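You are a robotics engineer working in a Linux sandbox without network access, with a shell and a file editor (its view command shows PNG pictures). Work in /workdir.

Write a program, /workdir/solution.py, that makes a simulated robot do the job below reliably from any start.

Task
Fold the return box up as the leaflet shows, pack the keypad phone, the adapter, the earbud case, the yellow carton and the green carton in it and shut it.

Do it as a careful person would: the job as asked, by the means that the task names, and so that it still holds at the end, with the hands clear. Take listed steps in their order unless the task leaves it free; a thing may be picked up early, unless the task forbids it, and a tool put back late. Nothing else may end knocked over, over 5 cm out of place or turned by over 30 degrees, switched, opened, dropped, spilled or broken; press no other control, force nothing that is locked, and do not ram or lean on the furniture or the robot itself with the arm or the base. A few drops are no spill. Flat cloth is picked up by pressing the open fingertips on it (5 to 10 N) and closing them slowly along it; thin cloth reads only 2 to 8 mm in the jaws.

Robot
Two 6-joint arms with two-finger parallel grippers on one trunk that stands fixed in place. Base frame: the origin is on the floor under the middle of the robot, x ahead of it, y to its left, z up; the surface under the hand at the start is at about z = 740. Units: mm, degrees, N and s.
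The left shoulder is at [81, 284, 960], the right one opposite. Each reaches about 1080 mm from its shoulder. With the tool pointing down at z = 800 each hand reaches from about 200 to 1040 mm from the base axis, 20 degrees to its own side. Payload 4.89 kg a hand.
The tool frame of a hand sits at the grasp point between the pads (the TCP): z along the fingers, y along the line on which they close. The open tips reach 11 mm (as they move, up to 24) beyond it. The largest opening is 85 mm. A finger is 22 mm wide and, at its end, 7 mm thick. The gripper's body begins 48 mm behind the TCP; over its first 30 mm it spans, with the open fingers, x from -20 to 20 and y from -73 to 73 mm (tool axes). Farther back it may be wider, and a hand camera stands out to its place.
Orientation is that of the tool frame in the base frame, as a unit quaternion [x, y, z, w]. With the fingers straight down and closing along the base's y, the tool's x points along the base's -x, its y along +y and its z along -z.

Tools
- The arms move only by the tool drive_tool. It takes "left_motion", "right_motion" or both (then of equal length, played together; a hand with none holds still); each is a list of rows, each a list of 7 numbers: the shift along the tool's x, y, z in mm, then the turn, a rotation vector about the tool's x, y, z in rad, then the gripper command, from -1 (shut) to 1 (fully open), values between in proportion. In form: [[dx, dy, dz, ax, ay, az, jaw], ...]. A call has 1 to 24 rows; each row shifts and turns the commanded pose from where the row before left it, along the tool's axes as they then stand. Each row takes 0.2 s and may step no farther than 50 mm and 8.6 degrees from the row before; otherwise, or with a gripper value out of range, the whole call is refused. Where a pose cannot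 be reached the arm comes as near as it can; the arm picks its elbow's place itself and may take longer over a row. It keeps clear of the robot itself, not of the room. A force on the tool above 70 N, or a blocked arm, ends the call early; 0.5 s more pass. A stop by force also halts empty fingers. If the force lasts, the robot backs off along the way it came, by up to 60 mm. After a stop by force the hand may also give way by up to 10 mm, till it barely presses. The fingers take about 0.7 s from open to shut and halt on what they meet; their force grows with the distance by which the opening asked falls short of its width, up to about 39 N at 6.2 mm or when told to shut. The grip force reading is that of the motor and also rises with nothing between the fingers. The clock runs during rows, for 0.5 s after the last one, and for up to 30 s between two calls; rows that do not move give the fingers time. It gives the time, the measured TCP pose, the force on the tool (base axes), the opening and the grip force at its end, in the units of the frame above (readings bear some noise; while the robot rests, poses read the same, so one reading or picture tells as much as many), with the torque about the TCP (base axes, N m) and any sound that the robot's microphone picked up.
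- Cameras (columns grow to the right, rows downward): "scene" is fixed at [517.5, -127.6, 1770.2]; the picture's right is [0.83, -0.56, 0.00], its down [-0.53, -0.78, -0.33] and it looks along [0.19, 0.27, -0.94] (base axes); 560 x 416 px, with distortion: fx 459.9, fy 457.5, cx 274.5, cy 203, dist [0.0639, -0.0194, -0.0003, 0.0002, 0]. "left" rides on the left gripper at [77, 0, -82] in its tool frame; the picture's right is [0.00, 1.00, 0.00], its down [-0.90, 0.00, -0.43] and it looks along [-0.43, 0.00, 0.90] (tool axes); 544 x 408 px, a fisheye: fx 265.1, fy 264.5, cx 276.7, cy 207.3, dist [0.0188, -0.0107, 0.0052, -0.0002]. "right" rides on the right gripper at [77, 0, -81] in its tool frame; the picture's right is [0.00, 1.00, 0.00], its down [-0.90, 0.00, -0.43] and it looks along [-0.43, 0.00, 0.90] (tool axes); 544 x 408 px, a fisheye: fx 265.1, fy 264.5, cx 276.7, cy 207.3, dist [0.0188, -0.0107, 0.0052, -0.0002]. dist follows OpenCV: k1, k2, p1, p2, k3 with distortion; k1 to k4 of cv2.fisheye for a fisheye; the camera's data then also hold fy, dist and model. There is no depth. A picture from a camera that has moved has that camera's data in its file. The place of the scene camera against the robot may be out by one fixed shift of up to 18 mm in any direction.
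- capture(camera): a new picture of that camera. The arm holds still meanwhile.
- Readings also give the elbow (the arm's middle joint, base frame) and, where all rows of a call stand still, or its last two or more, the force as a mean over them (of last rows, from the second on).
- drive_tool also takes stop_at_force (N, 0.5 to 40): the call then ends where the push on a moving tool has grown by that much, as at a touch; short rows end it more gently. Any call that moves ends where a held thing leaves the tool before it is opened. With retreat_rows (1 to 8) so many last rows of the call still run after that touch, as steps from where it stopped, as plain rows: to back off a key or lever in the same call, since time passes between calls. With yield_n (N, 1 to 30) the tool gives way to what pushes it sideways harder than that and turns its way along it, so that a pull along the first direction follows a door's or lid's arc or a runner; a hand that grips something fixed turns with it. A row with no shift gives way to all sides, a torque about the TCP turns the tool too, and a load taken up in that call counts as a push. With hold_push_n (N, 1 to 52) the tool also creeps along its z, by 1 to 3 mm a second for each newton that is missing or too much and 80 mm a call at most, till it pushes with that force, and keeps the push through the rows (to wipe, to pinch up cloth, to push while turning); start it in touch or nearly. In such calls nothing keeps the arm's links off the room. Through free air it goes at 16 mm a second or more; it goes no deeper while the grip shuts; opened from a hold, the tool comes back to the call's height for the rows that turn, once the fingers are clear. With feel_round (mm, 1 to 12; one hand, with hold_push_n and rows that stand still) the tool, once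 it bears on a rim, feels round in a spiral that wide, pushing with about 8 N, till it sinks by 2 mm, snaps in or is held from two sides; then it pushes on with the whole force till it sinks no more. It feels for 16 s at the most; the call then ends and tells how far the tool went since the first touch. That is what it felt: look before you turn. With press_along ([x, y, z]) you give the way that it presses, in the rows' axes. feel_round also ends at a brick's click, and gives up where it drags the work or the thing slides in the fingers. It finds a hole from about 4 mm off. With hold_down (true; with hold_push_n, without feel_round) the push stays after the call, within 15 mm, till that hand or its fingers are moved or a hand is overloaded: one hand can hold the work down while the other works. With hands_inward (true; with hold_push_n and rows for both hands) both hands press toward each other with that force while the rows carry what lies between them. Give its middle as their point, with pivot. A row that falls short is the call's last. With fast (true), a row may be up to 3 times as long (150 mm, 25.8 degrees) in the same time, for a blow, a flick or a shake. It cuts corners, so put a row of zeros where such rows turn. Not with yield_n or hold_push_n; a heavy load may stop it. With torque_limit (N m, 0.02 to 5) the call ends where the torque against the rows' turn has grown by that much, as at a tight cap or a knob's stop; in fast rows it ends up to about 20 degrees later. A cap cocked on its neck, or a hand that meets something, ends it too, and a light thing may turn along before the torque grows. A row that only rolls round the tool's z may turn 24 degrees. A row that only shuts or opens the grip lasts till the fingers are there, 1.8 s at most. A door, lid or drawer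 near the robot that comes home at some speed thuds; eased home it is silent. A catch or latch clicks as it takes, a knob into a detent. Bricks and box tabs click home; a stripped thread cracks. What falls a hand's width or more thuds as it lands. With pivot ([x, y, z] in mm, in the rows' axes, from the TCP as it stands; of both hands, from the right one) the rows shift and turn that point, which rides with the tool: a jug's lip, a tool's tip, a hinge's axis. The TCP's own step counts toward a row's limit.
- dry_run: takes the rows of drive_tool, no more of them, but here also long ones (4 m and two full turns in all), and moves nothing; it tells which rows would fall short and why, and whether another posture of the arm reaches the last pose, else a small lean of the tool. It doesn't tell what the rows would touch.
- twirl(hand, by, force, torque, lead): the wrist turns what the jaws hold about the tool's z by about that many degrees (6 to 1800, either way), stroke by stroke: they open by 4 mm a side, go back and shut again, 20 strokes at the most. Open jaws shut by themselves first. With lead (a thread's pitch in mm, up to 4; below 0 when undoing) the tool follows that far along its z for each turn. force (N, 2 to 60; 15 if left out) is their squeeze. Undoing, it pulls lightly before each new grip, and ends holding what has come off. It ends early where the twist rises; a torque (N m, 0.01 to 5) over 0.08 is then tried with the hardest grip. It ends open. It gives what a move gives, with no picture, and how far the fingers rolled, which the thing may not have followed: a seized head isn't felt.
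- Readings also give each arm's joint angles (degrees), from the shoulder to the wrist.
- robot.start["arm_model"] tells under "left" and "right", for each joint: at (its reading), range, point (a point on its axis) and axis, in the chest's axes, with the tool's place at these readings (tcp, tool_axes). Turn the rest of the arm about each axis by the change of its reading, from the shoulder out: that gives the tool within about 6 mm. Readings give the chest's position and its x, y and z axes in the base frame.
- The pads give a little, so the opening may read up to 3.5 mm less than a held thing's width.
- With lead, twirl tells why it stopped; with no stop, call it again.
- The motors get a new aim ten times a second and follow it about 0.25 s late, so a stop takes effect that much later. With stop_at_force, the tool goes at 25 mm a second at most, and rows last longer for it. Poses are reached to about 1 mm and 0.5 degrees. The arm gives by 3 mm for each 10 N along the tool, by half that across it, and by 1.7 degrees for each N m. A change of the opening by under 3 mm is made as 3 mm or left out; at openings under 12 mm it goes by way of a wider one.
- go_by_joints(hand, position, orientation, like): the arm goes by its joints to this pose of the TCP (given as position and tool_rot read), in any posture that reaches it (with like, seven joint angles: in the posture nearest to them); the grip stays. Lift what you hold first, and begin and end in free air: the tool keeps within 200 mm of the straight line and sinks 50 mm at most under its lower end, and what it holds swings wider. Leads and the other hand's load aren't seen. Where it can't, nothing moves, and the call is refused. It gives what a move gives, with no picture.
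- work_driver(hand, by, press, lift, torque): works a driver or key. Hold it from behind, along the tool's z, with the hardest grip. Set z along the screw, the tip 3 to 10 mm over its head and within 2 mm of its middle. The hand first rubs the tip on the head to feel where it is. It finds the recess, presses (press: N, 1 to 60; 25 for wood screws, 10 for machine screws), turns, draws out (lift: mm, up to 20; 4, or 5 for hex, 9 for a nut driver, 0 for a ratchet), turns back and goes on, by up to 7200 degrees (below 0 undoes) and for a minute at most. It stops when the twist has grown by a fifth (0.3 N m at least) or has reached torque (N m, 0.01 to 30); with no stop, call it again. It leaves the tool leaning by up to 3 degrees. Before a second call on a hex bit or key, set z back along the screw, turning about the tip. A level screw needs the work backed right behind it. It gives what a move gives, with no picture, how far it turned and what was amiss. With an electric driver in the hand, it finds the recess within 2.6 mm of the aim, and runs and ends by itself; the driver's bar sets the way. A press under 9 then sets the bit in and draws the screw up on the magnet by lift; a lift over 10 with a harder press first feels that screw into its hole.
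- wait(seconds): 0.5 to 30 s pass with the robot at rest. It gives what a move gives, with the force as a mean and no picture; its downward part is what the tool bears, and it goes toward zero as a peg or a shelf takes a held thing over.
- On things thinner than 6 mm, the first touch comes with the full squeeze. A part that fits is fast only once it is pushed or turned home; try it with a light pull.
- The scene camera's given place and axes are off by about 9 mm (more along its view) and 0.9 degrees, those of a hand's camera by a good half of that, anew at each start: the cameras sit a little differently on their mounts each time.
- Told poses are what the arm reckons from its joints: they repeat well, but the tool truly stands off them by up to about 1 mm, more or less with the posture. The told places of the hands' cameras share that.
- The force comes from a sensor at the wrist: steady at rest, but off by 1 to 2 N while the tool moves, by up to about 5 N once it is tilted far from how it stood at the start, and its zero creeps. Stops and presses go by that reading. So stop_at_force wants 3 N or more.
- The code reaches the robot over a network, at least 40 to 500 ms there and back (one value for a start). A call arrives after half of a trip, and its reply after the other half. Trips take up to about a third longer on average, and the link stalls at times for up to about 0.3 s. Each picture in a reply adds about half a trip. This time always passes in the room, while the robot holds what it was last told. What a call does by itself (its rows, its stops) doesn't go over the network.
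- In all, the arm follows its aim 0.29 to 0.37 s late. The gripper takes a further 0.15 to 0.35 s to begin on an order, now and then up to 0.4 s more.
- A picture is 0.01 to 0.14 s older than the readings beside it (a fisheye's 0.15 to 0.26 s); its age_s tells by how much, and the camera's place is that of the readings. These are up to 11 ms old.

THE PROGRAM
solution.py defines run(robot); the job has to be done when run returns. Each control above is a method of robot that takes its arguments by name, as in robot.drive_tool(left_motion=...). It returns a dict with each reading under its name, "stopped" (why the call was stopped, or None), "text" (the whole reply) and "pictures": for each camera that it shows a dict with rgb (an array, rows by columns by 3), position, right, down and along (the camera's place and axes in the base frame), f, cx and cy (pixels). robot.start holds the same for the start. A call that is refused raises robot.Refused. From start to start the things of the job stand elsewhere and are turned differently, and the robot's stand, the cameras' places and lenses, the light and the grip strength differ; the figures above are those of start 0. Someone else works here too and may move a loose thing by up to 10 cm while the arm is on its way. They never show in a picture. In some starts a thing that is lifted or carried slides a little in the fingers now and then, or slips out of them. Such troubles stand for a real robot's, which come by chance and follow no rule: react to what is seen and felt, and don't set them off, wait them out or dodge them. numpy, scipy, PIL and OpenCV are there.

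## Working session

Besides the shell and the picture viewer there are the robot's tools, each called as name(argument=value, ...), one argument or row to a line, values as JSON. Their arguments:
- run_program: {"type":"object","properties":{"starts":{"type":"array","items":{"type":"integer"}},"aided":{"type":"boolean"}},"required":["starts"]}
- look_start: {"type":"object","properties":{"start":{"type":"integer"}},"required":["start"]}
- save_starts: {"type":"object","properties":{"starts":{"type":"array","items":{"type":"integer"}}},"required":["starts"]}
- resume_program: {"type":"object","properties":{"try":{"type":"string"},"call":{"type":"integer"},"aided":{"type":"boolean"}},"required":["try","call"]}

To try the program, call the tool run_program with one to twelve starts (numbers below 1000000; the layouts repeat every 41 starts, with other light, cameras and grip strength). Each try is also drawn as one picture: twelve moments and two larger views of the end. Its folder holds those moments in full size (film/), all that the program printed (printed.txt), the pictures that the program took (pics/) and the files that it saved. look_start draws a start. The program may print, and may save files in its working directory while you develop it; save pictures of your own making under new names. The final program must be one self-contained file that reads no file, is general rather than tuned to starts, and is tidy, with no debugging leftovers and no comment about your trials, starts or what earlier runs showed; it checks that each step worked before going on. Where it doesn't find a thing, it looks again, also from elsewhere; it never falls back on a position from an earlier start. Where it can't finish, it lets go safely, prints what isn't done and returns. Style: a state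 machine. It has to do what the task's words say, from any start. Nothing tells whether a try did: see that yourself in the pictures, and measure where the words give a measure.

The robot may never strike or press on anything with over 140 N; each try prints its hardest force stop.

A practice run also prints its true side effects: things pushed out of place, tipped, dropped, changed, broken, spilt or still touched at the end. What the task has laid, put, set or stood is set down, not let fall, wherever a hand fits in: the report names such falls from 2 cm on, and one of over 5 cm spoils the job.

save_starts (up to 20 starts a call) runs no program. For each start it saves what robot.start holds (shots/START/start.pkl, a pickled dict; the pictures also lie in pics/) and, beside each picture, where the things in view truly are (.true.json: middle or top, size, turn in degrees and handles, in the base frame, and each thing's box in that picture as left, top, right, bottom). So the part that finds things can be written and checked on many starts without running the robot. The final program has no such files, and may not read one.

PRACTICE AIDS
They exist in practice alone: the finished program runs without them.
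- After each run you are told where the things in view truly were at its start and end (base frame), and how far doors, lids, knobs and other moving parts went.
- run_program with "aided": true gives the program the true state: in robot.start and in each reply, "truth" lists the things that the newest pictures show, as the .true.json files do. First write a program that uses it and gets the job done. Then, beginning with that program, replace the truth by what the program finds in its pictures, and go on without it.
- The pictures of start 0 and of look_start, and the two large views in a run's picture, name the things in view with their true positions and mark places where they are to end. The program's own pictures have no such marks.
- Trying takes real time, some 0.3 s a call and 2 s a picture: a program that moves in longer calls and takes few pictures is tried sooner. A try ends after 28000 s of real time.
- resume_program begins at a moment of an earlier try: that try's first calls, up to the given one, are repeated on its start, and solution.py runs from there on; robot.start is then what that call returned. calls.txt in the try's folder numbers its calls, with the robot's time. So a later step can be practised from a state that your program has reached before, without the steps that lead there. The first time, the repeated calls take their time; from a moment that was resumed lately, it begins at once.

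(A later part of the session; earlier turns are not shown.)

```bash
cd /workdir && wc -l src/* && cat src/a_base.py
```

```text
  267 src/a_base.py
  316 src/b_vision.py
  311 src/c_fold.py
  518 src/d_job.py
   67 src/z_dev.py
 1479 total
"""Folds the return box, packs five things in it and shuts it.

Units are mm, degrees, N and s. Places on the box are given in the box frame: the origin lies on the
table under the middle of the bottom, X runs to the right and Y from the front wall toward the lid.
"""
import re
from collections import Counter, namedtuple
from itertools import product

import cv2
import numpy as np
from scipy.optimize import least_squares
from scipy.spatial.transform import Rotation

UP = np.array([0.0, 0.0, 1.0])
FINGER_TIP = 24.0          # reach of the shut fingertips beyond the TCP
FINGER_HALF = (11.0, 7.0)  # half size of the shut fingertips along the tool's x and y
FULL_OPENING = 85.0
SIDE_STIFFNESS = 2.7       # N for each mm that the hand gives across the tool
AXIAL_STIFFNESS = 2.0      # the same along the tool

Pose = namedtuple("Pose", "place turn opening")


class Trouble(Exception):
    """A step that did not work."""


def sin(angle):
    return np.sin(np.radians(angle))


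def cos(angle):
    return np.cos(np.radians(angle))


def ray(angle):
    return np.stack([cos(angle), sin(angle)], -1)


def wrap(angle, period=360.0):
    return (angle + period / 2) % period - period / 2


def spin_about_z(angle):
    return Rotation.from_rotvec(UP * angle, degrees=True)


TOOL_DOWN = Rotation.from_quat([0, 1, 0, 0])


def attitude(spin=0.0, lean=(0.0, 0.0)):
    """The tool pointing down, its camera spun from the robot's side, its wrist leaning toward (x, y)."""
    return Rotation.from_rotvec([-lean[1], lean[0], 0], degrees=True) * spin_about_z(spin) * TOOL_DOWN


def spin_and_lean(turn):
    """The inverse of attitude, as one array."""
    back = -turn.apply(UP)
    lean = back[:2] / max(np.hypot(*back[:2]), 1e-9) * np.degrees(np.arccos(np.clip(back[2], -1, 1)))
    return np.array([(turn * attitude(0, lean).inv()).as_rotvec(degrees=True) @ back, *lean])


def tip_reach(opening):
    """How far the fingertips stand beyond the TCP: they swing back as they open."""
    return FINGER_TIP - 0.96 * (56.95 - np.sqrt(57.15 ** 2 - (opening / 2 - 4.9) ** 2))


class Frame:
    """A place and a heading on the table."""

    def __init__(self, x, y, z, yaw):
        self.origin = np.array([x, y, z], float)
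        self.yaw = float(yaw)
        self.turn = spin_about_z(yaw)

    def to_base(self, points):
        points = np.asarray(points, float)
        if points.shape[-1] == 2:
            points = np.concatenate([points, 0 * points[..., :1]], -1)
        return points @ self.turn.as_matrix().T + self.origin

    def to_local(self, points):
        return (np.asarray(points, float) - self.origin) @ self.turn.as_matrix()

    def attitude(self, spin=0.0, lean=(0.0, 0.0)):
        """As attitude(), with the camera starting on this frame's -Y side."""
        return self.turn * attitude(spin + 90, lean)

    def finger(self, point, spin=0.0, lean=(0.0, 0.0), rim=(0, 0)):
        """The pose that puts the shut fingertips at point: their middle, or their rim toward (X, Y)."""
        turn = self.attitude(spin, lean)
        toward = turn.inv().apply(self.turn.apply([rim[0], rim[1], 0]))[:2]
        tip = np.where(np.abs(toward) > 0.5, np.sign(toward), 0) * FINGER_HALF
        return Pose(self.to_base(point) - turn.apply([*tip, FINGER_TIP]), turn, 0.0)

    def jaws(self, x, front, rear, side):
        """The pose that puts the two fingertips at front and rear, both (Y, z), with the camera on side."""
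        front, rear = np.array(front, float), np.array(rear, float)
        across = rear - front
        opening = np.hypot(*across)
        turn = self.attitude(90 * side, (0, -np.degrees(np.arctan2(across[1], across[0]))))
        middle = self.to_base([x, *(front + rear) / 2])
        return Pose(middle - turn.apply(UP * tip_reach(opening)), turn, opening)


def shifted(pose, shift):
    return pose._replace(place=pose.place + np.asarray(shift, float))


class Arm:
    """One arm: its readings, and the pose that it was last told to take."""

    def __init__(self, rig, name, side):
        self.rig, self.name, self.side = rig, name, side
        self.aim = self.pose._replace(opening=FULL_OPENING if self.width > 80 else self.width * (self.width > 2))
        self.holding_down = False
        self.load = None  # the item that is being carried

    @property
    def pose(self):
        reading = self.rig.reading
        return Pose(np.array(reading[self.name + "_position"], float),
                    Rotation.from_quat(reading[self.name + "_tool_rot"]), self.width)

    @property
    def width(self):
        return float(self.rig.reading[self.name + "_gripper_width"])

    @property
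    def force(self):
        return np.array(self.rig.reading[self.name + "_wrist_force"], float)

    def take_aim_from_reading(self):
        self.aim = self.pose._replace(opening=self.aim.opening)

    def reach_margin(self, pose):
        """How far short of full stretch the arm stays at this pose."""
        wrist = pose.place - pose.turn.apply(UP * 250) - [60, -420 * self.side, 1020]
        return 925 - np.linalg.norm(wrist)

    def move(self, *poses, **options):
        return self.rig.move({self: list(poses)}, **options)

    def travel(self, *poses):
        self.rig.travel({self: list(poses)})

    def grip(self, opening):
        self.move(self.aim._replace(opening=opening))

    def lift(self, height, shift=(0, 0, 0)):
        """Goes straight up off whatever the hand presses on, then by shift."""
        self.take_aim_from_reading()
        top = shifted(self.aim, UP * height)
        self.holding_down = False
        self.move(top)
        self.take_aim_from_reading()
        if np.any(shift) or top.place[2] - self.aim.place[2] > 30:
            self.travel(shifted(top, shift))

    def touch(self, pose, force=4):
        """Moves toward pose till the hand meets something; tells whether it did."""
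        return self.move(pose, stop_at_force=force)

    def hold_down(self, force):
        down = self.aim.turn.inv().apply(-UP)
        self.move(self.aim, dwell=6, hold_push_n=force, hold_down=True, press_along=[float(v) for v in down])
        self.holding_down = True


class Rig:
    """The robot: turns poses into rows for drive_tool and keeps the newest reading."""

    def __init__(self, robot):
        self.robot = robot
        self.reading = robot.start
        self.clicks = 0
        self.left, self.right = Arm(self, "left", -1), Arm(self, "right", 1)
        self.arms = (self.left, self.right)

    def arm(self, side):
        return self.right if side > 0 else self.left

    def note(self, reply):
        self.reading = reply
        self.clicks += sum(line.count("click") for line in reply["text"].split("\n") if line.startswith("heard"))
        return reply

    def wait(self, seconds):
        self.note(self.robot.wait(seconds=seconds))

    @staticmethod
    def row(start, end):
        return [float(value) for value in (*start.turn.inv().apply(end.place - start.place),
                                           *(start.turn.inv() * end.turn).as_rotvec(),
                                           np.clip(2 * end.opening / FULL_OPENING - 1, -1, 1))]

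    @staticmethod
    def stations(paths, step):
        """For each arm, the poses at which its rows end."""
        stations = {arm: [] for arm in paths}
        for k in range(len(next(iter(paths.values())))):
            legs = {arm: (path[k - 1] if k else arm.aim, path[k]) for arm, path in paths.items()}
            spins = {arm: (a.turn.inv() * b.turn).as_rotvec() for arm, (a, b) in legs.items()}
            count = max(*(np.linalg.norm(b.place - a.place) / step for a, b in legs.values()),
                        *(np.degrees(np.linalg.norm(spin)) / 8.4 for spin in spins.values()), 1)
            for arm, (a, b) in legs.items():
                stations[arm] += [Pose(a.place + part * (b.place - a.place),
                                       a.turn * Rotation.from_rotvec(part * spins[arm]), b.opening)
                                  for part in np.linspace(0, 1, int(np.ceil(count - 1e-6)) + 1)[1:]]
        return stations

    def move(self, paths, step=48.0, dwell=0, **options):
        """Moves the arms together through their poses; tells whether a touch ended the move."""
        ahead = {arm: [*path, *path[-1:] * dwell] for arm, path in paths.items()}
        while all(ahead.values()):
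            ahead = self.stations(ahead, step)
            motions = {arm.name + "_motion": [self.row(*leg) for leg in zip([arm.aim, *path], path[:24])]
                       for arm, path in ahead.items()}
            reply = self.note(self.robot.drive_tool(**motions, **options))
            stopped, short = reply["stopped"] or "", "out of reach" in reply["text"]
            row = re.search(r"row (\d+)", stopped)
            for arm, path in ahead.items():
                done = min(int(row[1]) if row else 24, len(path))
                line = path[done - 1].place - arm.aim.place
                if "on the row's line" in stopped and len(paths[arm]) == 1 and line @ line > 0.01:
                    part = (arm.pose.place - arm.aim.place) @ line / (line @ line)
                    arm.aim = path[done - 1]._replace(place=arm.aim.place + part * line)
                else:
                    arm.aim = path[done - 1]
                    if stopped or short or "hold_push_n" in options:
                        arm.take_aim_from_reading()
                ahead[arm] = path[done:]
            if short:
                raise Trouble("a pose is out of reach")
            if "left the tool" in stopped:
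                for arm in paths:
                    if arm.load:
                        raise Trouble(f"the {arm.load.name} slipped out of the fingers")
            elif stopped:
                if "stop_at_force" not in options:
                    raise Trouble("the arm was stopped: " + stopped)
                return True
        return False

    def travel(self, paths):
        """Moves through free air, the wrists spinning the way that keeps them off their ends."""
        fine = {arm: [] for arm in paths}
        for k in range(len(next(iter(paths.values())))):
            legs = {arm: (path[k - 1] if k else arm.aim, path[k]) for arm, path in paths.items()}
            angles = {arm: (spin_and_lean(a.turn), spin_and_lean(b.turn)) for arm, (a, b) in legs.items()}
            count = max(*(np.linalg.norm(b.place - a.place) / 47 for a, b in legs.values()),
                        *(np.linalg.norm(b - a) / 8 for a, b in angles.values()), 1)
            for part in np.linspace(0, 1, int(np.ceil(count)) + 1)[1:]:
                for arm, (a, b) in legs.items():
                    spin, *lean = angles[arm][0] + part * (angles[arm][1] - angles[arm][0])
                    fine[arm].append(Pose(a.place + part * (b.place - a.place), attitude(spin, lean), b.opening))
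        self.move(fine)
        for arm in paths:
            miss = arm.pose.place - arm.aim.place
            twist = (arm.pose.turn * arm.aim.turn.inv()).as_rotvec()
            if np.linalg.norm(miss) > 1.5 or np.degrees(np.linalg.norm(twist)) > 0.7:
                arm.take_aim_from_reading()
            else:
                arm.aim = Pose(arm.aim.place + miss / 2, Rotation.from_rotvec(twist / 2) * arm.aim.turn,
                               arm.aim.opening)
```

```bash
cd /workdir && cat src/b_vision.py
```

```text
# ---------------------------------------------------------------------------------------------- seeing

TABLE_Z = 740.0
CARD = 3.0   # thickness of the card
CELL = 4.0   # size of a cell of the table's map
GRID = np.stack(np.meshgrid(np.arange(200, 1400, CELL), np.arange(-720, 720, CELL), indexing="ij"), -1)
MOUNT_SPREAD = np.array([5.0, 5.0, 5.0, 0.6, 0.6, 0.6])  # how far off a hand's camera may sit, and be turned

# The rims of the box's panels on its right half, from front to back, and how high each stands.
RIMS = {
    "inner wall": ([(0, -146.5), (49, -146.5), (51, -149.2), (84, -149.2), (86, -146.5), (115.3, -146.5),
                    (117.8, -109.3)], CARD),
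    "front ear": ([(123.7, -109.3), (150.5, -109.3), (160.3, -89), (160.3, -57.5)], CARD),
    "side": ([(161.8, -57.5), (161.8, 57.5)], CARD),
    "back ear": ([(160.3, 57.5), (160.3, 86), (150.5, 106), (123.7, 106)], CARD),
    "wing": ([(118, 108), (128, 111), (138, 121), (150, 144), (150, 194), (118, 206)], CARD),
    "flap": ([(111.5, 213), (101.5, 246), (0, 246)], CARD),
    "flat front wall": ([(122.3, -101), (122.3, -66)], CARD),
    "flat back wall": ([(121.6, 66), (121.6, 101)], CARD),
    "raised front": ([(0, -61.4), (120, -61.4)], 44.3),
    "raised side": ([(121.4, -55), (121.4, 55)], 41.7),
}
FLAT_BLANK = ("inner wall", "front ear", "side", "back ear", "wing", "flap")
BLANK_SHAPE = np.array([point for name in FLAT_BLANK for point in RIMS[name][0]], float)
BLANK_SHAPE = np.concatenate([BLANK_SHAPE, BLANK_SHAPE[::-1] * [-1, 1]])

CARD_EDGES = (("card", "table"),)
ITEM_EDGES = (("thing", "table"), ("coloured", "white"))

Outline = namedtuple("Outline", "points normals heights")


def outline_of(lines, spacing, margin):
    """Evenly spread points along (corners, height) lines that run counterclockwise round a thing."""
    parts = []
    for corners, height in lines:
        for a, b in zip(np.array(corners[:-1], float), np.array(corners[1:], float)):
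            length = np.linalg.norm(b - a)
            if length > 2 * margin:
                along, count = (b - a) / length, max(1, round((length - 2 * margin) / spacing))
                parts += [(a + along * (margin + (length - 2 * margin) * (k + 0.5) / count),
                           (along[1], -along[0]), height) for k in range(count)]
    return Outline(*map(np.array, zip(*parts)))


def both(*names):
    """These rims on the left and on the right."""
    return set(product(names, (-1, 1)))


def box_outline(rims):
    lines = [([(x * side, y) for x, y in RIMS[name][0][::side]], RIMS[name][1]) for name, side in sorted(rims)]
    return outline_of(lines, 5.0, 2.0)


def rounded_shape(size, radius):
    """The corners of a rectangle with rounded corners, counterclockwise."""
    return np.array([(np.array(size[:2]) / 2 - radius) * np.sign(ray(45 + quarter)) + radius * ray(quarter + angle)
                     for quarter in range(0, 360, 90) for angle in np.linspace(0, 90, 2 + int(radius / 4))])


def on_map(*shapes, margin=0.0):
    """The cells of the table's map that these polygons cover, grown by margin."""
    cells = np.zeros(GRID.shape[:2], np.uint8)
    for shape in shapes:
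        cv2.fillPoly(cells, [np.round((shape[:, 1::-1] - GRID[0, 0, ::-1]) / CELL).astype(np.int32)], 1)
    return distance_to(cells > 0) <= margin


def distance_to(cells):
    return CELL * cv2.distanceTransform(np.uint8(~cells), cv2.DIST_L2, cv2.DIST_MASK_PRECISE)


class Picture:
    """A picture of a hand's camera. Its colours are told against the table's, which cancels tint and shade."""

    def __init__(self, data, mount):
        self.mount = mount
        self.place = np.array(data["position"], float)
        self.axes = np.array([data["right"], data["down"], data["along"]], float)
        self.focal, self.centre = np.array([data["f"], data["fy"]]), np.array([data["cx"], data["cy"]])
        self.dist = np.array(data["dist"][:4], float)
        self.rgb = np.float32(data["rgb"])
        logs = np.log(cv2.GaussianBlur(self.rgb, (0, 0), 0.7) + 4)
        red, blue, light = logs[..., 0] - logs[..., 1], logs[..., 2] - logs[..., 1], logs.mean(-1)
        brown = (red > 0.12) & (red < 0.6) & (blue < -0.22) & (blue > -0.9) & (light > 3.8)
        if brown.sum() < 1500:
            raise Trouble("a picture shows no table")
        red, blue, light = (layer - np.median(layer[brown]) for layer in (red, blue, light))
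        rows, columns = np.indices(light.shape)
        clear = np.hypot(columns - self.centre[0], rows - self.centre[1]) < 1.07 * self.focal[0]
        clear[[0, -1]] = clear[:, [0, -1]] = False
        table = np.float32((np.hypot(red / 0.12, blue / 0.18) < 1) & (light > -1.5) & clear)
        grey = (abs(red + 0.28) < 0.15) & (abs(blue - 0.37) < 0.18)
        shade = cv2.blur(table * light, (41, 41)) / (cv2.blur(table, (41, 41)) + 0.01)
        dark = ((grey & (light - shade < -0.1)) | (light < -1.3)) & (table == 0)
        _, blobs = cv2.connectedComponents(np.uint8(dark | ~clear))
        kinds = {
            "table": table > 0,
            "thing": table == 0,
            "card": grey & (light > -0.55),
            "white": grey & (light - shade > 0.15),
            "green": (red < -0.48) & (blue < 0.3),
            "yellow": (red < -0.06) & (red > -0.42) & (blue < -0.16) & (light - shade > -0.6),
            "pink": (red > -0.1) & (blue > 0.33) & (light > -0.5),
            "blue": (red < -0.25) & (blue > 0.58),
            "black": dark & (blobs != blobs[0, 0]) & (blue < 0.58) & (red > -0.48),
        }
        kinds["coloured"] = kinds["thing"] & ~kinds["white"]
        self.kinds = {name: np.float32(kind & clear) for name, kind in kinds.items()}

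    def project(self, points, mount=None):
        mount = self.mount if mount is None else mount
        turn = Rotation.from_rotvec(mount[3:], degrees=True).as_matrix()
        x, y, z = np.moveaxis(((points - self.place) @ self.axes.T - mount[:3]) @ turn, -1, 0)
        radius = np.hypot(x, y) + 1e-9
        angle = np.minimum(np.arctan2(radius, z), 1.5)
        scale = angle * np.polyval([*self.dist[::-1], 1], angle ** 2) / radius
        return np.stack([x * scale, y * scale], -1) * self.focal + self.centre

    @staticmethod
    def read(layer, pixels):
        return cv2.remap(layer, np.float32(pixels), None, cv2.INTER_LINEAR)

    def shows(self, kind, points):
        """How much each of these points (rows by columns by 3) looks like that kind of surface."""
        return self.read(self.kinds[kind], self.project(points))

    def mapped(self, kind, height):
        return self.shows(kind, np.dstack([GRID, np.full(GRID.shape[:2], TABLE_Z + height)]))

    def silhouette(self, outline, frame):
        """The outline as it is seen from here: the foot of the faces in view and the top of the others."""
        facing = ((frame.to_local(self.place)[:2] - outline.points) * outline.normals).sum(-1) > 0
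        return np.column_stack([outline.points, np.where(facing, 0, outline.heights)])

    def edges(self, outline, frame, contrasts, reach):
        """Looks across the outline, within reach pixels, for a step between an (inside, outside) pair of kinds."""
        points = self.silhouette(outline, frame)
        normals = np.column_stack([outline.normals, 0 * outline.heights])
        pixels = self.project(frame.to_base(points))
        along = self.project(frame.to_base(points + np.cross(UP, normals))) - pixels
        across = np.stack([-along[:, 1], along[:, 0]], -1) / (np.linalg.norm(along, axis=1, keepdims=True) + 1e-9)
        across *= np.sign(((self.project(frame.to_base(points + normals)) - pixels) * across).sum(-1))[:, None]
        steps = np.arange(-2 * reach - 14, 2 * reach + 15) / 2
        lines = pixels[:, None] + steps[:, None] * across[:, None]
        middle, depths = np.arange(14, len(steps) - 14), np.arange(4, 8)[:, None]
        near = np.min([np.where(np.minimum(self.read(self.kinds[inside], lines)[:, middle - depths].mean(1),
                                           self.read(self.kinds[outside], lines)[:, middle + depths].mean(1)) > 0.7,
                                abs(steps[middle]) + 100 * rank, np.inf)
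                       for rank, (inside, outside) in enumerate(contrasts)], 0)
        found = np.flatnonzero(np.isfinite(near.min(1)))
        colours, at = self.read(self.rgb, lines)[found], middle[near[found].argmin(1)]
        for _ in range(3):
            window = np.take_along_axis(colours, (at[:, None] + np.arange(-6, 7))[..., None], 1)
            within, beyond = window[:, :2].mean(1), window[:, -2:].mean(1)
            contrast = within - beyond
            share = ((window - beyond[:, None]) * contrast[:, None]).sum(-1) / ((contrast ** 2).sum(-1)[:, None] + 1)
            offset = steps[at] + (np.clip(share, 0, 1).sum(1) - 6.5) / 2
            at = np.clip(np.round(2 * (offset - steps[0])).astype(int), 6, len(steps) - 7)
        return found, points[found], pixels[found] + offset[:, None] * across[found], across[found]


def fit_outline(pictures, outline, frame, contrasts=CARD_EDGES, reaches=(10, 5, 3, 2), calibrate=False):
    """Moves frame till the outline lies on the pictures' edges; with calibrate, corrects the cameras too.

    Returns the frame, and for each point of the outline whether an edge was seen right on it.
    """
    mounts = list({id(picture.mount): picture.mount for picture in pictures}.values()) if calibrate else []
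    slots = {id(mount): slice(3 + 6 * k, 9 + 6 * k) for k, mount in enumerate(mounts)}
    guess = np.array([*frame.origin[:2], frame.yaw])
    values = np.concatenate([guess, *mounts])
    for reach in reaches:
        edges = [picture.edges(outline, frame, contrasts, reach) for picture in pictures]

        def misses(trial):
            moved = Frame(*trial[:2], frame.origin[2], trial[2])
            return [((picture.project(moved.to_base(points), trial[slots[id(picture.mount)]] if calibrate else None)
                      - pixels) * across).sum(-1) for picture, (_, points, pixels, across) in zip(pictures, edges)]

        def errors(trial):
            return np.concatenate([*misses(trial), (trial[:3] - guess) / 50,
                                   *(trial[slot] / MOUNT_SPREAD for slot in slots.values())])

        values = least_squares(errors, values, loss="cauchy", f_scale=reach / 4, x_scale="jac", max_nfev=15).x
        frame = Frame(*values[:2], frame.origin[2], wrap(values[2]))
        for mount in mounts:
            mount[:] = values[slots[id(mount)]]
    seen = np.zeros(len(outline.points), bool)
    for (found, *_), miss in zip(edges, misses(values)):
        seen[found[abs(miss) < 1.3]] = True
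    return frame, seen


def pins_down(outline, seen):
    """How many points' worth of edge were seen across the direction in which a fit is least sure."""
    return np.linalg.eigvalsh(outline.normals[seen].T @ outline.normals[seen])[0]


def share_bare(pictures, outline, frame):
    """How much of the rim in view shows bare table, which speaks against the box being there."""
    normals = np.column_stack([outline.normals, 0 * outline.heights])
    table, card = (sum(picture.shows(kind, frame.to_base(picture.silhouette(outline, frame) - 4 * normals)[None]).sum()
                       for picture in pictures) for kind in ("table", "card"))
    return table / (table + card + 1)


def sweep_for_box(pictures, outline, frame):
    """The place round about frame at which the outline best parts card from table."""
    shifts = np.array([(x, y, 0) for x in range(-120, 121, 8) for y in range(-120, 121, 8)])
    normals = np.column_stack([outline.normals, 0 * outline.heights])
    trials = []
    for yaw in frame.yaw + np.arange(-40, 41, 4):
        turned, score = Frame(*frame.origin, yaw), 0
        for picture in pictures[-4:]:
            rim = picture.silhouette(outline, turned)
            inner, outer = (turned.to_base(rim + depth * normals)[::3] + shifts[:, None] for depth in (-8, 8))
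            score += (picture.shows("card", inner) * picture.shows("table", outer)).sum(1)
        trials.append((score.max(), Frame(*(frame.origin + shifts[score.argmax()]), yaw)))
    return max(trials, key=lambda trial: trial[0])[1]


def search_blank(pictures):
    """Finds the flat blank anywhere on the table; returns its frame and the share of its rim that was seen."""
    table, card = (sum(picture.mapped(kind, CARD) for picture in pictures) for kind in ("table", "card"))
    table, card = (layer / np.maximum(table + card, 1) for layer in (table, card))
    half = int(300 / CELL)
    best = []
    for yaw in range(-180, 180, 4):
        inside = np.zeros((2 * half + 1, 2 * half + 1), np.uint8)
        corners = Frame(0, 0, 0, yaw).to_base(BLANK_SHAPE)[:, 1::-1] / CELL + half
        cv2.fillPoly(inside, [np.round(corners).astype(np.int32)], 1)
        ring = np.float32(cv2.dilate(inside, np.ones((7, 7))) - inside)
        inside = np.float32(inside) / inside.sum()
        score = (cv2.filter2D(table, -1, ring / ring.sum() - 6 * inside, borderType=cv2.BORDER_CONSTANT)
                 + cv2.filter2D(card, -1, inside / 2, borderType=cv2.BORDER_CONSTANT))
        best.append((score.max(), yaw, GRID[np.unravel_index(score.argmax(), score.shape)]))
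    first = max(best, key=lambda entry: entry[0])
    second = max((entry for entry in best if abs(wrap(entry[1] - first[1])) > 150), key=lambda entry: entry[0])
    outline = box_outline(both(*FLAT_BLANK))
    fits = [max((fit_outline([picture], outline, Frame(*place, TABLE_Z, yaw))
                 for picture in pictures), key=lambda fit: fit[1].sum()) for _, yaw, place in (first, second)]
    frame, seen = max(fits, key=lambda fit: fit[1].sum())
    return frame, seen.mean()


class Item:
    """A thing to be packed: its looks, its place in the box, and where it was last seen."""

    def __init__(self, name, size, radius, colour, grip_axis, berth, berth_closing):
        self.name, self.size, self.colour = name, size, colour
        self.grip_axis, self.berth, self.berth_closing = grip_axis, berth, berth_closing
        self.shape = rounded_shape(size, radius)
        self.outline = outline_of([([*self.shape, self.shape[0]], size[2] - radius / 8)], 3.0, 1.0)
        self.frame = None
        self.packed = False

    def footprint(self):
        return self.frame.to_base(self.shape)

    def fit(self, picture, frame, reaches=(6, 3, 2)):
        """The item's frame near this one, and the share of its outline that bears the fit out."""
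        frame, seen = fit_outline([picture], self.outline, frame, ITEM_EDGES, reaches)
        rim = picture.silhouette(self.outline, frame)
        rim[:, :2] -= 5 * self.outline.normals
        tinted = picture.shows(self.colour, frame.to_base(rim)[None]).mean()
        worst_side = min(seen[self.outline.normals @ ray(angle) > 0.7].mean() for angle in range(0, 360, 90))
        return frame, (2 * seen.mean() + worst_side) / 3 * (tinted > 0.25)

    def search(self, picture, region, floor=TABLE_Z):
        """The best fit to any patch of the item's colour within this region of the map."""
        patches = np.uint8((picture.mapped(self.colour, floor - TABLE_Z + self.size[2] / 2) > 0.5) & region)
        patches = cv2.morphologyEx(patches, cv2.MORPH_CLOSE, np.ones((3, 3)))
        _, _, stats, middles = cv2.connectedComponentsWithStats(patches)
        area = stats[1:, cv2.CC_STAT_AREA] * CELL ** 2 / (self.size[0] * self.size[1])
        shifts = np.array([(x, y, 0) for x in range(-18, 19, 3) for y in range(-18, 19, 3)])
        normals = np.column_stack([self.outline.normals, 0 * self.outline.heights])
        fits = [(None, 0.0)]
        for middle in middles[1:][(area > 0.2) & (area < 5)]:
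            trials = []
            for yaw in range(0, 180, 9):
                frame = Frame(*(GRID[0, 0] + CELL * middle[::-1]), floor, yaw)
                rim = picture.silhouette(self.outline, frame)
                inner, outer = (frame.to_base(rim + depth * normals)[::2] + shifts[:, None] for depth in (-2.5, 3.5))
                score = (picture.shows(self.colour, inner) - picture.shows(self.colour, outer)
                         + picture.shows("thing", inner) - picture.shows("thing", outer)).mean(1)
                trials.append((score.max(), Frame(*(frame.origin + shifts[score.argmax()]), yaw)))
            best = max(trials, key=lambda trial: trial[0])[1]
            fits += [self.fit(picture, Frame(*best.origin, best.yaw + quarter)) for quarter in (0, 90)]
        return max(fits, key=lambda fit: fit[1])


def things_to_pack():
    """In the order of packing: the back row of the box first, gripped across it, then the front row."""
    return [Item("keypad phone", (44, 98, 17), 7, "blue", 0, (48, 26), 90),
            Item("yellow carton", (38, 72, 18), 1, "yellow", 0, (-55, 29), 90),
            Item("green carton", (38, 56, 17), 1, "green", 1, (69, -21), 0),
            Item("adapter", (36, 44, 18), 4, "black", 1, (-3, -21), 0),
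            Item("earbud case", (48, 42, 18), 15, "pink", 0, (-72, -19), 0)]


def table_top(pictures, blank):
    """The cells of the map that are table, bare or under the blank or a small thing, and the x of its near edge."""
    bare = np.uint8(np.max([picture.mapped("table", 0) for picture in pictures], 0) > 0.5)
    bare = cv2.morphologyEx(cv2.morphologyEx(bare, cv2.MORPH_CLOSE, np.ones((3, 3))), cv2.MORPH_OPEN, np.ones((3, 3)))
    _, labels, stats, _ = cv2.connectedComponentsWithStats(bare)
    bare = np.isin(labels, 1 + np.flatnonzero(stats[1:, cv2.CC_STAT_AREA] * CELL ** 2 > 30000))
    columns = bare.any(0) & (abs(GRID[0, :, 1]) < 450)
    if not columns.any():
        raise Trouble("the table isn't in view")
    edge = np.percentile(GRID[bare[:, columns].argmax(0), 0, 0], 25)
    top = np.uint8(bare | on_map(blank, margin=8))
    top = cv2.morphologyEx(top, cv2.MORPH_CLOSE, cv2.getStructuringElement(cv2.MORPH_ELLIPSE, (21, 21)))
    return (top > 0) & (GRID[..., 0] >= edge), edge
```

```bash
cd /workdir && cat src/c_fold.py
```

```text
# --------------------------------------------------------------------------------------------- folding

def wall_point(wall, top, inner, distance, push=0.0):
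    """(Y, z) on the inner wall's outer face, or push deep in it, for these angles of the three front creases."""
    links = ((41.1, wall), (6.7, wall + top), (distance, wall + top + inner), (1.5 - push, wall + top + inner - 90))
    return [-60.6, 1.5] + sum(length * ray(angle) for length, angle in links) * [-1, 1]


def lid_point(back, lid, distance):
    """(Y, z) on the lid's outer face for these angles of the two back creases."""
    return [60.6, 1.5] + 41 * ray(back) + distance * ray(back + lid) + 1.5 * ray(back + lid - 90)


def height_over(arm, pose):
    return arm.pose.place[2] - pose.place[2]


def feel_table(arm, pose_at):
    """The height at which the fingertips meet the table; 0 beyond its edge. pose_at takes their height."""
    floor = height_over(arm, pose_at(0)) if arm.touch(pose_at(-4), 3) else 0.0
    if floor > 2.5:
        raise Trouble("something lies beside the blank's edge")
    return floor


def slide_blank(rig, course, heading):
    """Takes the flat blank lightly between a fingertip of each hand and guides it through the frames of course.

    heading is the way, in the box frame, from the left finger's edge to the right one's.
    """
    edges = {0: (161.8, 25), 90: (0, 246), 180: (-161.8, 25), 270: (0, -146.5)}
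    floors = dict.fromkeys(rig.arms, 0.0)

    def pose_at(arm, box, out, z):
        edge = Frame(*box.to_base(edges[(heading + 90 - 90 * arm.side) % 360]), box.yaw + heading)
        return edge.finger((out * arm.side, 0, floors[arm] + z), 0, (0, -12), (-arm.side, -1))

    def both(*stations):
        return {arm: [pose_at(arm, *station) for station in stations] for arm in rig.arms}

    first, last = course[0], course[-1]
    rig.travel(both((first, 9, 90), (first, 9, 25)))
    for arm in rig.arms:
        floors[arm] = feel_table(arm, lambda z: pose_at(arm, first, 9, z))
    rig.move(both((first, 9, 1), (first, -2, 1)), step=3, dwell=1)
    rig.move(both(*((box, -2, 1) for box in course)), dwell=2)
    rig.move(both((last, 3, 1), (last, 8, 3), (last, 8, 70)))


def bear_on(arm, pose_at, height, force):
    """Sets the fingertips on card that lies at this height, and keeps pressing; pose_at takes their height."""
    arm.travel(pose_at(max(height + 50, 90)))
    arm.move(pose_at(height + 21))
    if not arm.touch(pose_at(height - 10)) or abs(height_over(arm, pose_at(height))) > 8:
        raise Trouble("the card isn't where it should be held")
    arm.hold_down(force)


def hold_flat(arm, box, spot):
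    """Holds the blank on the table at this spot of the arm's own half, the wrist leaning out of the other's way."""
    x, y = spot
    bear_on(arm, lambda z: box.finger((x * arm.side, y, z), 0, (20 * arm.side, 0), (arm.side, 0)), CARD, 40)


def hold_front_wall(arm, box):
    bear_on(arm, lambda z: box.finger((20 * arm.side, -52, z), 0, (0, -42), (0, 1)), 50, 20)


def catch_edge(arm, pose_at, edge, force):
    """Presses the side of a fingertip on the cut edge of a flat panel, so that friction can lift the panel.

    pose_at takes the finger's distance out and its height. Returns both as they are then, and whether
    the edge was felt.
    """
    arm.travel(pose_at(edge + 7, 70))
    arm.move(pose_at(edge + 7, 22))
    floor = feel_table(arm, lambda z: pose_at(edge + 7, z))
    outward, unloaded = pose_at(1, 0).place - pose_at(0, 0).place, arm.force
    arm.move(pose_at(edge + 7, floor - 0.6), pose_at(edge + 2, floor - 0.6), step=3)
    for depth in force / SIDE_STIFFNESS + 0.3 + np.arange(0, 9, 2):
        arm.move(pose_at(edge - depth, floor - 0.6), step=3)
        if (arm.force - unloaded) @ outward > force - 2:
            return edge - depth, floor, True
    return edge - force / SIDE_STIFFNESS, floor, False


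def fold_over(arm, pose_at, length, force, last):
    """Turns a panel from flat over to the angle last; returns the finger's pose for any angle.

    pose_at takes the finger's distance from the crease and its height. A first small lift leaves
    the edge standing off the table, so that the finger then gets a safe hold under it.
    """
    def arc(angle):
        if angle > 90:
            out, z = (length - 6) * ray(angle) + 1.5 * ray(angle - 90)
            return pose_at(out, floor + 1.5 + z)
        preload = (length - reach) * np.interp(angle, [0, 30, 60], [1, 0.9, 0])
        return pose_at(length * cos(angle) + 1.5 * sin(angle) - preload,
                       floor + min(length * (sin(angle) - angle / 320) - 0.5, 0.75 * length))

    reach, floor, _ = catch_edge(arm, pose_at, length, force)
    arm.move(*[arc(angle) for angle in (0, 2, 5, 8, 12, 16, 22, 27, 32)], dwell=5)
    arm.move(pose_at(length + 6, floor + 12), pose_at(length + 6, floor - 0.3), pose_at(length + 2, floor - 0.3),
             arc(0), step=4)
    angles = (4, 10, 16, 22, 30, 40, 50, 60, 75, 90, 105, 120, 135, 150, 160)
    arm.move(*[arc(angle) for angle in angles if angle < last], arc(last))
    return arc


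def beside(arm, box, crease, y):
    """The finger's pose beside a side wall or wing, for a distance from its crease and a height."""
    return lambda out, z: box.finger((arm.side * (crease + out), y, z), 90 * arm.side, rim=(-arm.side, 0))


def crease_side(arm, box):
    """Presses the side wall far over, since it springs back by nearly half."""
    arc = fold_over(arm, beside(arm, box, 121.6, 0), 40.2, 9, 145)
    arm.hold_down(22)
    arm.rig.wait(3)
    arm.take_aim_from_reading()
    arm.holding_down = False
    arm.move(arc(135), arc(120), arc(100), shifted(arc(90), UP * 20), shifted(arc(60), UP * 35))


def crease_wing(arm, box):
    arc = fold_over(arm, beside(arm, box, 117.1, 162), 32.9, 11, 178)
    arm.move(arm.aim, dwell=15)
    arm.move(arc(150), arc(135), arc(120), arc(100), shifted(arc(80), UP * 25), shifted(arc(80), UP * 45))


def crease_flap(arm, box):
    """Creases the flap only lightly: it holds the lid shut by springing against the front wall."""
    def pose_at(out, z):
        return box.finger((75 * arm.side, 212.6 + out, z), 0, (22 * arm.side, -10), (arm.side, -1))

    arc = fold_over(arm, pose_at, 33.4, 15, 110)
    loaded = arm.force
    arm.move(arc(90), arc(70), arc(50), shifted(arc(35), UP * 15), shifted(arc(50), UP * 60))
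    if np.linalg.norm(loaded - arm.force) < 2.5:
        raise Trouble("the flap slipped off the finger")


def crease_ear(arm, box, end):
    """Sweeps the front (end -1) or back (end 1) ear of a standing side wall in and far round.

    The finger rises and draws outward on the way, which keeps the ear's tip up out of the tab's slot.
    """
    def pose_at(angle, above=0):
        normal = ray(angle)
        radius, z, lean = (np.interp(angle, [45, 110, 140], values) for values in ([37, 27, 33], [6, 16, 6], [8, 8, 0]))
        place = [121.6, 57.2] + radius * ray(angle + 90) + normal * (1.4 + abs(normal) @ FINGER_HALF)
        return box.finger((*place * [arm.side, end], z + above), 90 * arm.side, (lean * arm.side, 0))

    arm.travel(pose_at(-75, 55))
    arm.move(pose_at(-75, 10), *[pose_at(angle) for angle in range(-75, 46, 15)])
    if arm.move(*[pose_at(angle) for angle in (60, 75, 90, 105, 120, 135)], stop_at_force=10):
        arm.move(pose_at(60), pose_at(30))
        raise Trouble("an ear caught on something")
    arm.move(pose_at(150), pose_at(158), dwell=10 if end > 0 else 5)
    arm.move(*[pose_at(angle) for angle in (140, 120, 100, 80, 60)], pose_at(60, 55))


def lift_front_wall(arm, box):
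    """Lifts the front wall by the inner wall's side edge, so that it stays high enough for a finger to get under it."""
    def pose_at(out, floor, angle=0):
        bend = np.interp(angle, [0, 10, 25, 55], [0, 2.5, 5, 6])
        y, z = wall_point(angle, bend, bend, 21)
        return box.finger((arm.side * out, y, floor + z), 90 * arm.side, rim=(-arm.side, 1))

    reach, floor, felt = catch_edge(arm, pose_at, 116.8, 12)
    if not felt:
        return arm.move(pose_at(130, floor), pose_at(130, floor + 70))
    angles = (1, 3, 5, 8, 12, 16, 20, 25, 30, 37, 45, 52, 60, 68, 76, 82, 88)
    arm.move(*[pose_at(reach - min(angle, 20) / 20, floor - 0.5, angle) for angle in (*angles, 80, 70, 60, 50)],
             pose_at(130, floor + 5, 50), pose_at(130, floor + 45, 50))


def roll_front_wall(arm, box):
    """One finger stands the front wall up, the other rolls the inner wall over the ears."""
    def jaws(front, rear):
        return box.jaws(40 * arm.side, front, rear, arm.side)

    def push(wall, top, inner, opening, depth=0):
        lower = np.interp(wall + top + inner, [125, 145], [1, 0])
        rear = wall_point(wall, top, inner, 27 + 3 * lower, depth) - 7 * lower * ray(45)
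        return jaws(rear - opening * ray(45), rear)

    arm.travel(jaws((-165, 70), (-155, 80)))
    arm.move(jaws((-168, 8), (-158, 18)), push(17, 0, 0, 14))
    unloaded = arm.force
    arm.move(*[push(*stage) for stage in ((30, 0, 0, 14), (42, 0, 0, 14), (55, 3, 2, 18), (70, 6, 4, 24), (85, 8, 7, 30, 1),
                                          (90, 20, 10, 36, 2), (90, 35, 12, 38, 2), (89, 50, 12, 40, 2))])
    if np.linalg.norm(arm.force - unloaded) < 2.5:
        raise Trouble("the front wall isn't on the fingers")
    for front, *rear in ((-64.5, -30, 53), (-64.5, -34, 49), (-64.5, -37, 49), (-64.5, -36, 43), (-64, -35, 36.5),
                         (-63.6, -35, 30), (-63.6, -36.5, 25), (-63.6, -39.5, 21.5)):
        arm.move(jaws((front, 20), rear))
        if arm.force[2] > 28:
            raise Trouble("the inner wall doesn't go down")
    arm.move(*[jaws((-62.6, z), (-34, z)) for z in (20, 12, 4)], step=4)


def pinch_front_wall(arm, helper, box):
    """Squeezes the inner wall home. Its tabs scrape over the bottom, so a weak grip needs the other hand's help."""
    def helping(z, opening):
        return box.finger((80 * helper.side, -63.5 + max(opening, 13) / 2, z), 90 * helper.side,
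                          (12 * helper.side, 0), (helper.side, 0))._replace(opening=opening)

    for opening in (22, 17, 13, 0):
        pose = box.jaws(40 * arm.side, (-62.6, 4), (max(opening, 9) - 62.6, 4), arm.side)
        arm.move(pose._replace(opening=opening), dwell=3)
    hands = [arm]
    if arm.width > 11.5:
        hands.append(helper)
        arm.move(pose._replace(place=arm.pose.place, opening=0))
        helper.lift(70)
        helper.travel(helping(75, 34))
        helper.move(shifted(helping(75, 34), box.turn.apply([0, -3, 0])), helping(4, 30), step=15)
        helper.move(helping(4, 20), dwell=3)
        helper.move(helping(4, 0), dwell=5)
        arm.rig.move({hand: [shifted(hand.aim, box.turn.apply([0, -2, 0]))] for hand in hands}, dwell=5)
    home = arm.width < 11.5
    arm.rig.move({hand: [hand.pose._replace(opening=30)] for hand in hands}, dwell=2)
    arm.rig.move({hand: [shifted(hand.aim, UP * 65)] for hand in hands})
    if not home:
        raise Trouble("the inner wall doesn't go home")


def seat_tabs(arm, box, x):
    """Presses the top of the rolled wall, which drives its tabs into their slots."""
    def pose_at(z):
        return box.finger((x, -52, z), 90 * arm.side)

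    arm.travel(pose_at(70))
    arm.move(pose_at(56))
    if arm.touch(pose_at(38)) and arm.rig.clicks < 2:
        arm.move(shifted(arm.aim, -7 * UP), step=2)
    arm.move(pose_at(70))


def raise_back_wall(arm, box):
    """Takes the lid by its wing and swings it up, which creases the back wall; it then stays half raised."""
    def pose_at(angle, opening, above=0):
        y, z = [60.6, 1.5] + 107.4 * ray(angle) + 20.5 * ray(angle + 90)
        turn = box.attitude(0, (0, -8 - angle * 52 / 90))
        return Pose(box.to_base((116 * arm.side, y, z + above)) - turn.apply(UP * 12), turn, opening)

    arm.travel(pose_at(0, 30, 60))
    if arm.touch(pose_at(0, 30), 6):
        raise Trouble("the wing isn't standing where it should")
    arm.grip(0)
    if not 1 < arm.width < 7:
        raise Trouble("the wing isn't in the fingers")
    arm.move(*[pose_at(angle, 0) for angle in (5, *range(10, 91, 10))], dwell=10)
    kept = arm.width > 1
    arm.move(*[pose_at(angle, 0) for angle in (80, 70, 60)])
    arm.grip(26)
    arm.move(*[shifted(arm.aim, box.turn.apply([0, -30, z])) for z in (40, 90)])
    if not kept:
        raise Trouble("the wing slipped out of the fingers")


def lid_finger(box, point, x=5, lean=(22, 0)):
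    return box.finger((x, *point), 0, lean, (1, -1))


def swing_lid(arm, box):
    """Pushes the lid over from behind till it hangs two thirds shut, then keeps it there from near its hinge."""
    arm.travel(lid_finger(box, (100, 190), 40, (28, 0)))
    arm.move(*[lid_finger(box, point, 40, (28, 0)) for point in ((185, 170), (185, 85))])
    arm.move(*[lid_finger(box, lid_point(back, 0, 111) - [0, 15], x, (lean, 0))
               for back, x, lean in ((55, 40, 28), (65, 30, 26), (75, 20, 24), (85, 10, 22))])
    arm.move(*[lid_finger(box, lid_point(90, lid, distance))
               for lid, distance in ((0, 95), (10, 90), (20, 85), (30, 80), (40, 80), (50, 80), (60, 80))])
    arm.move(lid_finger(box, lid_point(90, 60, 60) - [0, 1], lean=(22, 5)),
             lid_finger(box, lid_point(90, 62, 40) - [0, 3], lean=(22, 12)))


def tuck_flap(left, right, box):
    """The left finger bends the flap in behind the front wall while the right one lowers the lid."""
    def tucking(y, z):
        return box.finger((0, y, z), 0, (-23, -4), (-1, 1))

    def lowering(depth):
        return lid_finger(box, lid_point(90, 67, 40) - [0, depth], lean=(22, 12))

    left.take_aim_from_reading()
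    left.holding_down = False
    left.move(*[shifted(left.aim, box.turn.apply(shift)) for shift in ([0, -15, 15], [0, -40, 25])])
    right.move(lowering(3))
    left.travel(tucking(-85, 61))
    left.move(*[tucking(*point) for point in ((-68, 61), (-62, 54), (-56, 49), (-50, 48), (-43, 48))], step=5)
    right.move(lowering(6), lowering(10), lowering(14), step=2)
    left.move(tucking(-60, 52), tucking(-66, 80), step=10)
    right.move(lowering(17), step=2)
    left.move(tucking(-34, 80), tucking(-34, 62))
    left.touch(tucking(-34, 42), 12)
    right.take_aim_from_reading()
    right.move(shifted(right.aim, UP * 10), shifted(right.aim, box.turn.apply([80, 0, 80])))
    left.rig.wait(4)
    left.move(tucking(-34, 50), tucking(-34, 80), step=4)


def lid_height(arm, box):
    """Feels how high the front of the lid stands."""
    arm.travel(box.finger((0, -30, 95)))
    if not arm.touch(box.finger((0, -30, 30)), 3):
        raise Trouble("there is no lid over the box")
    return height_over(arm, box.finger((0, -30, 0)))
```

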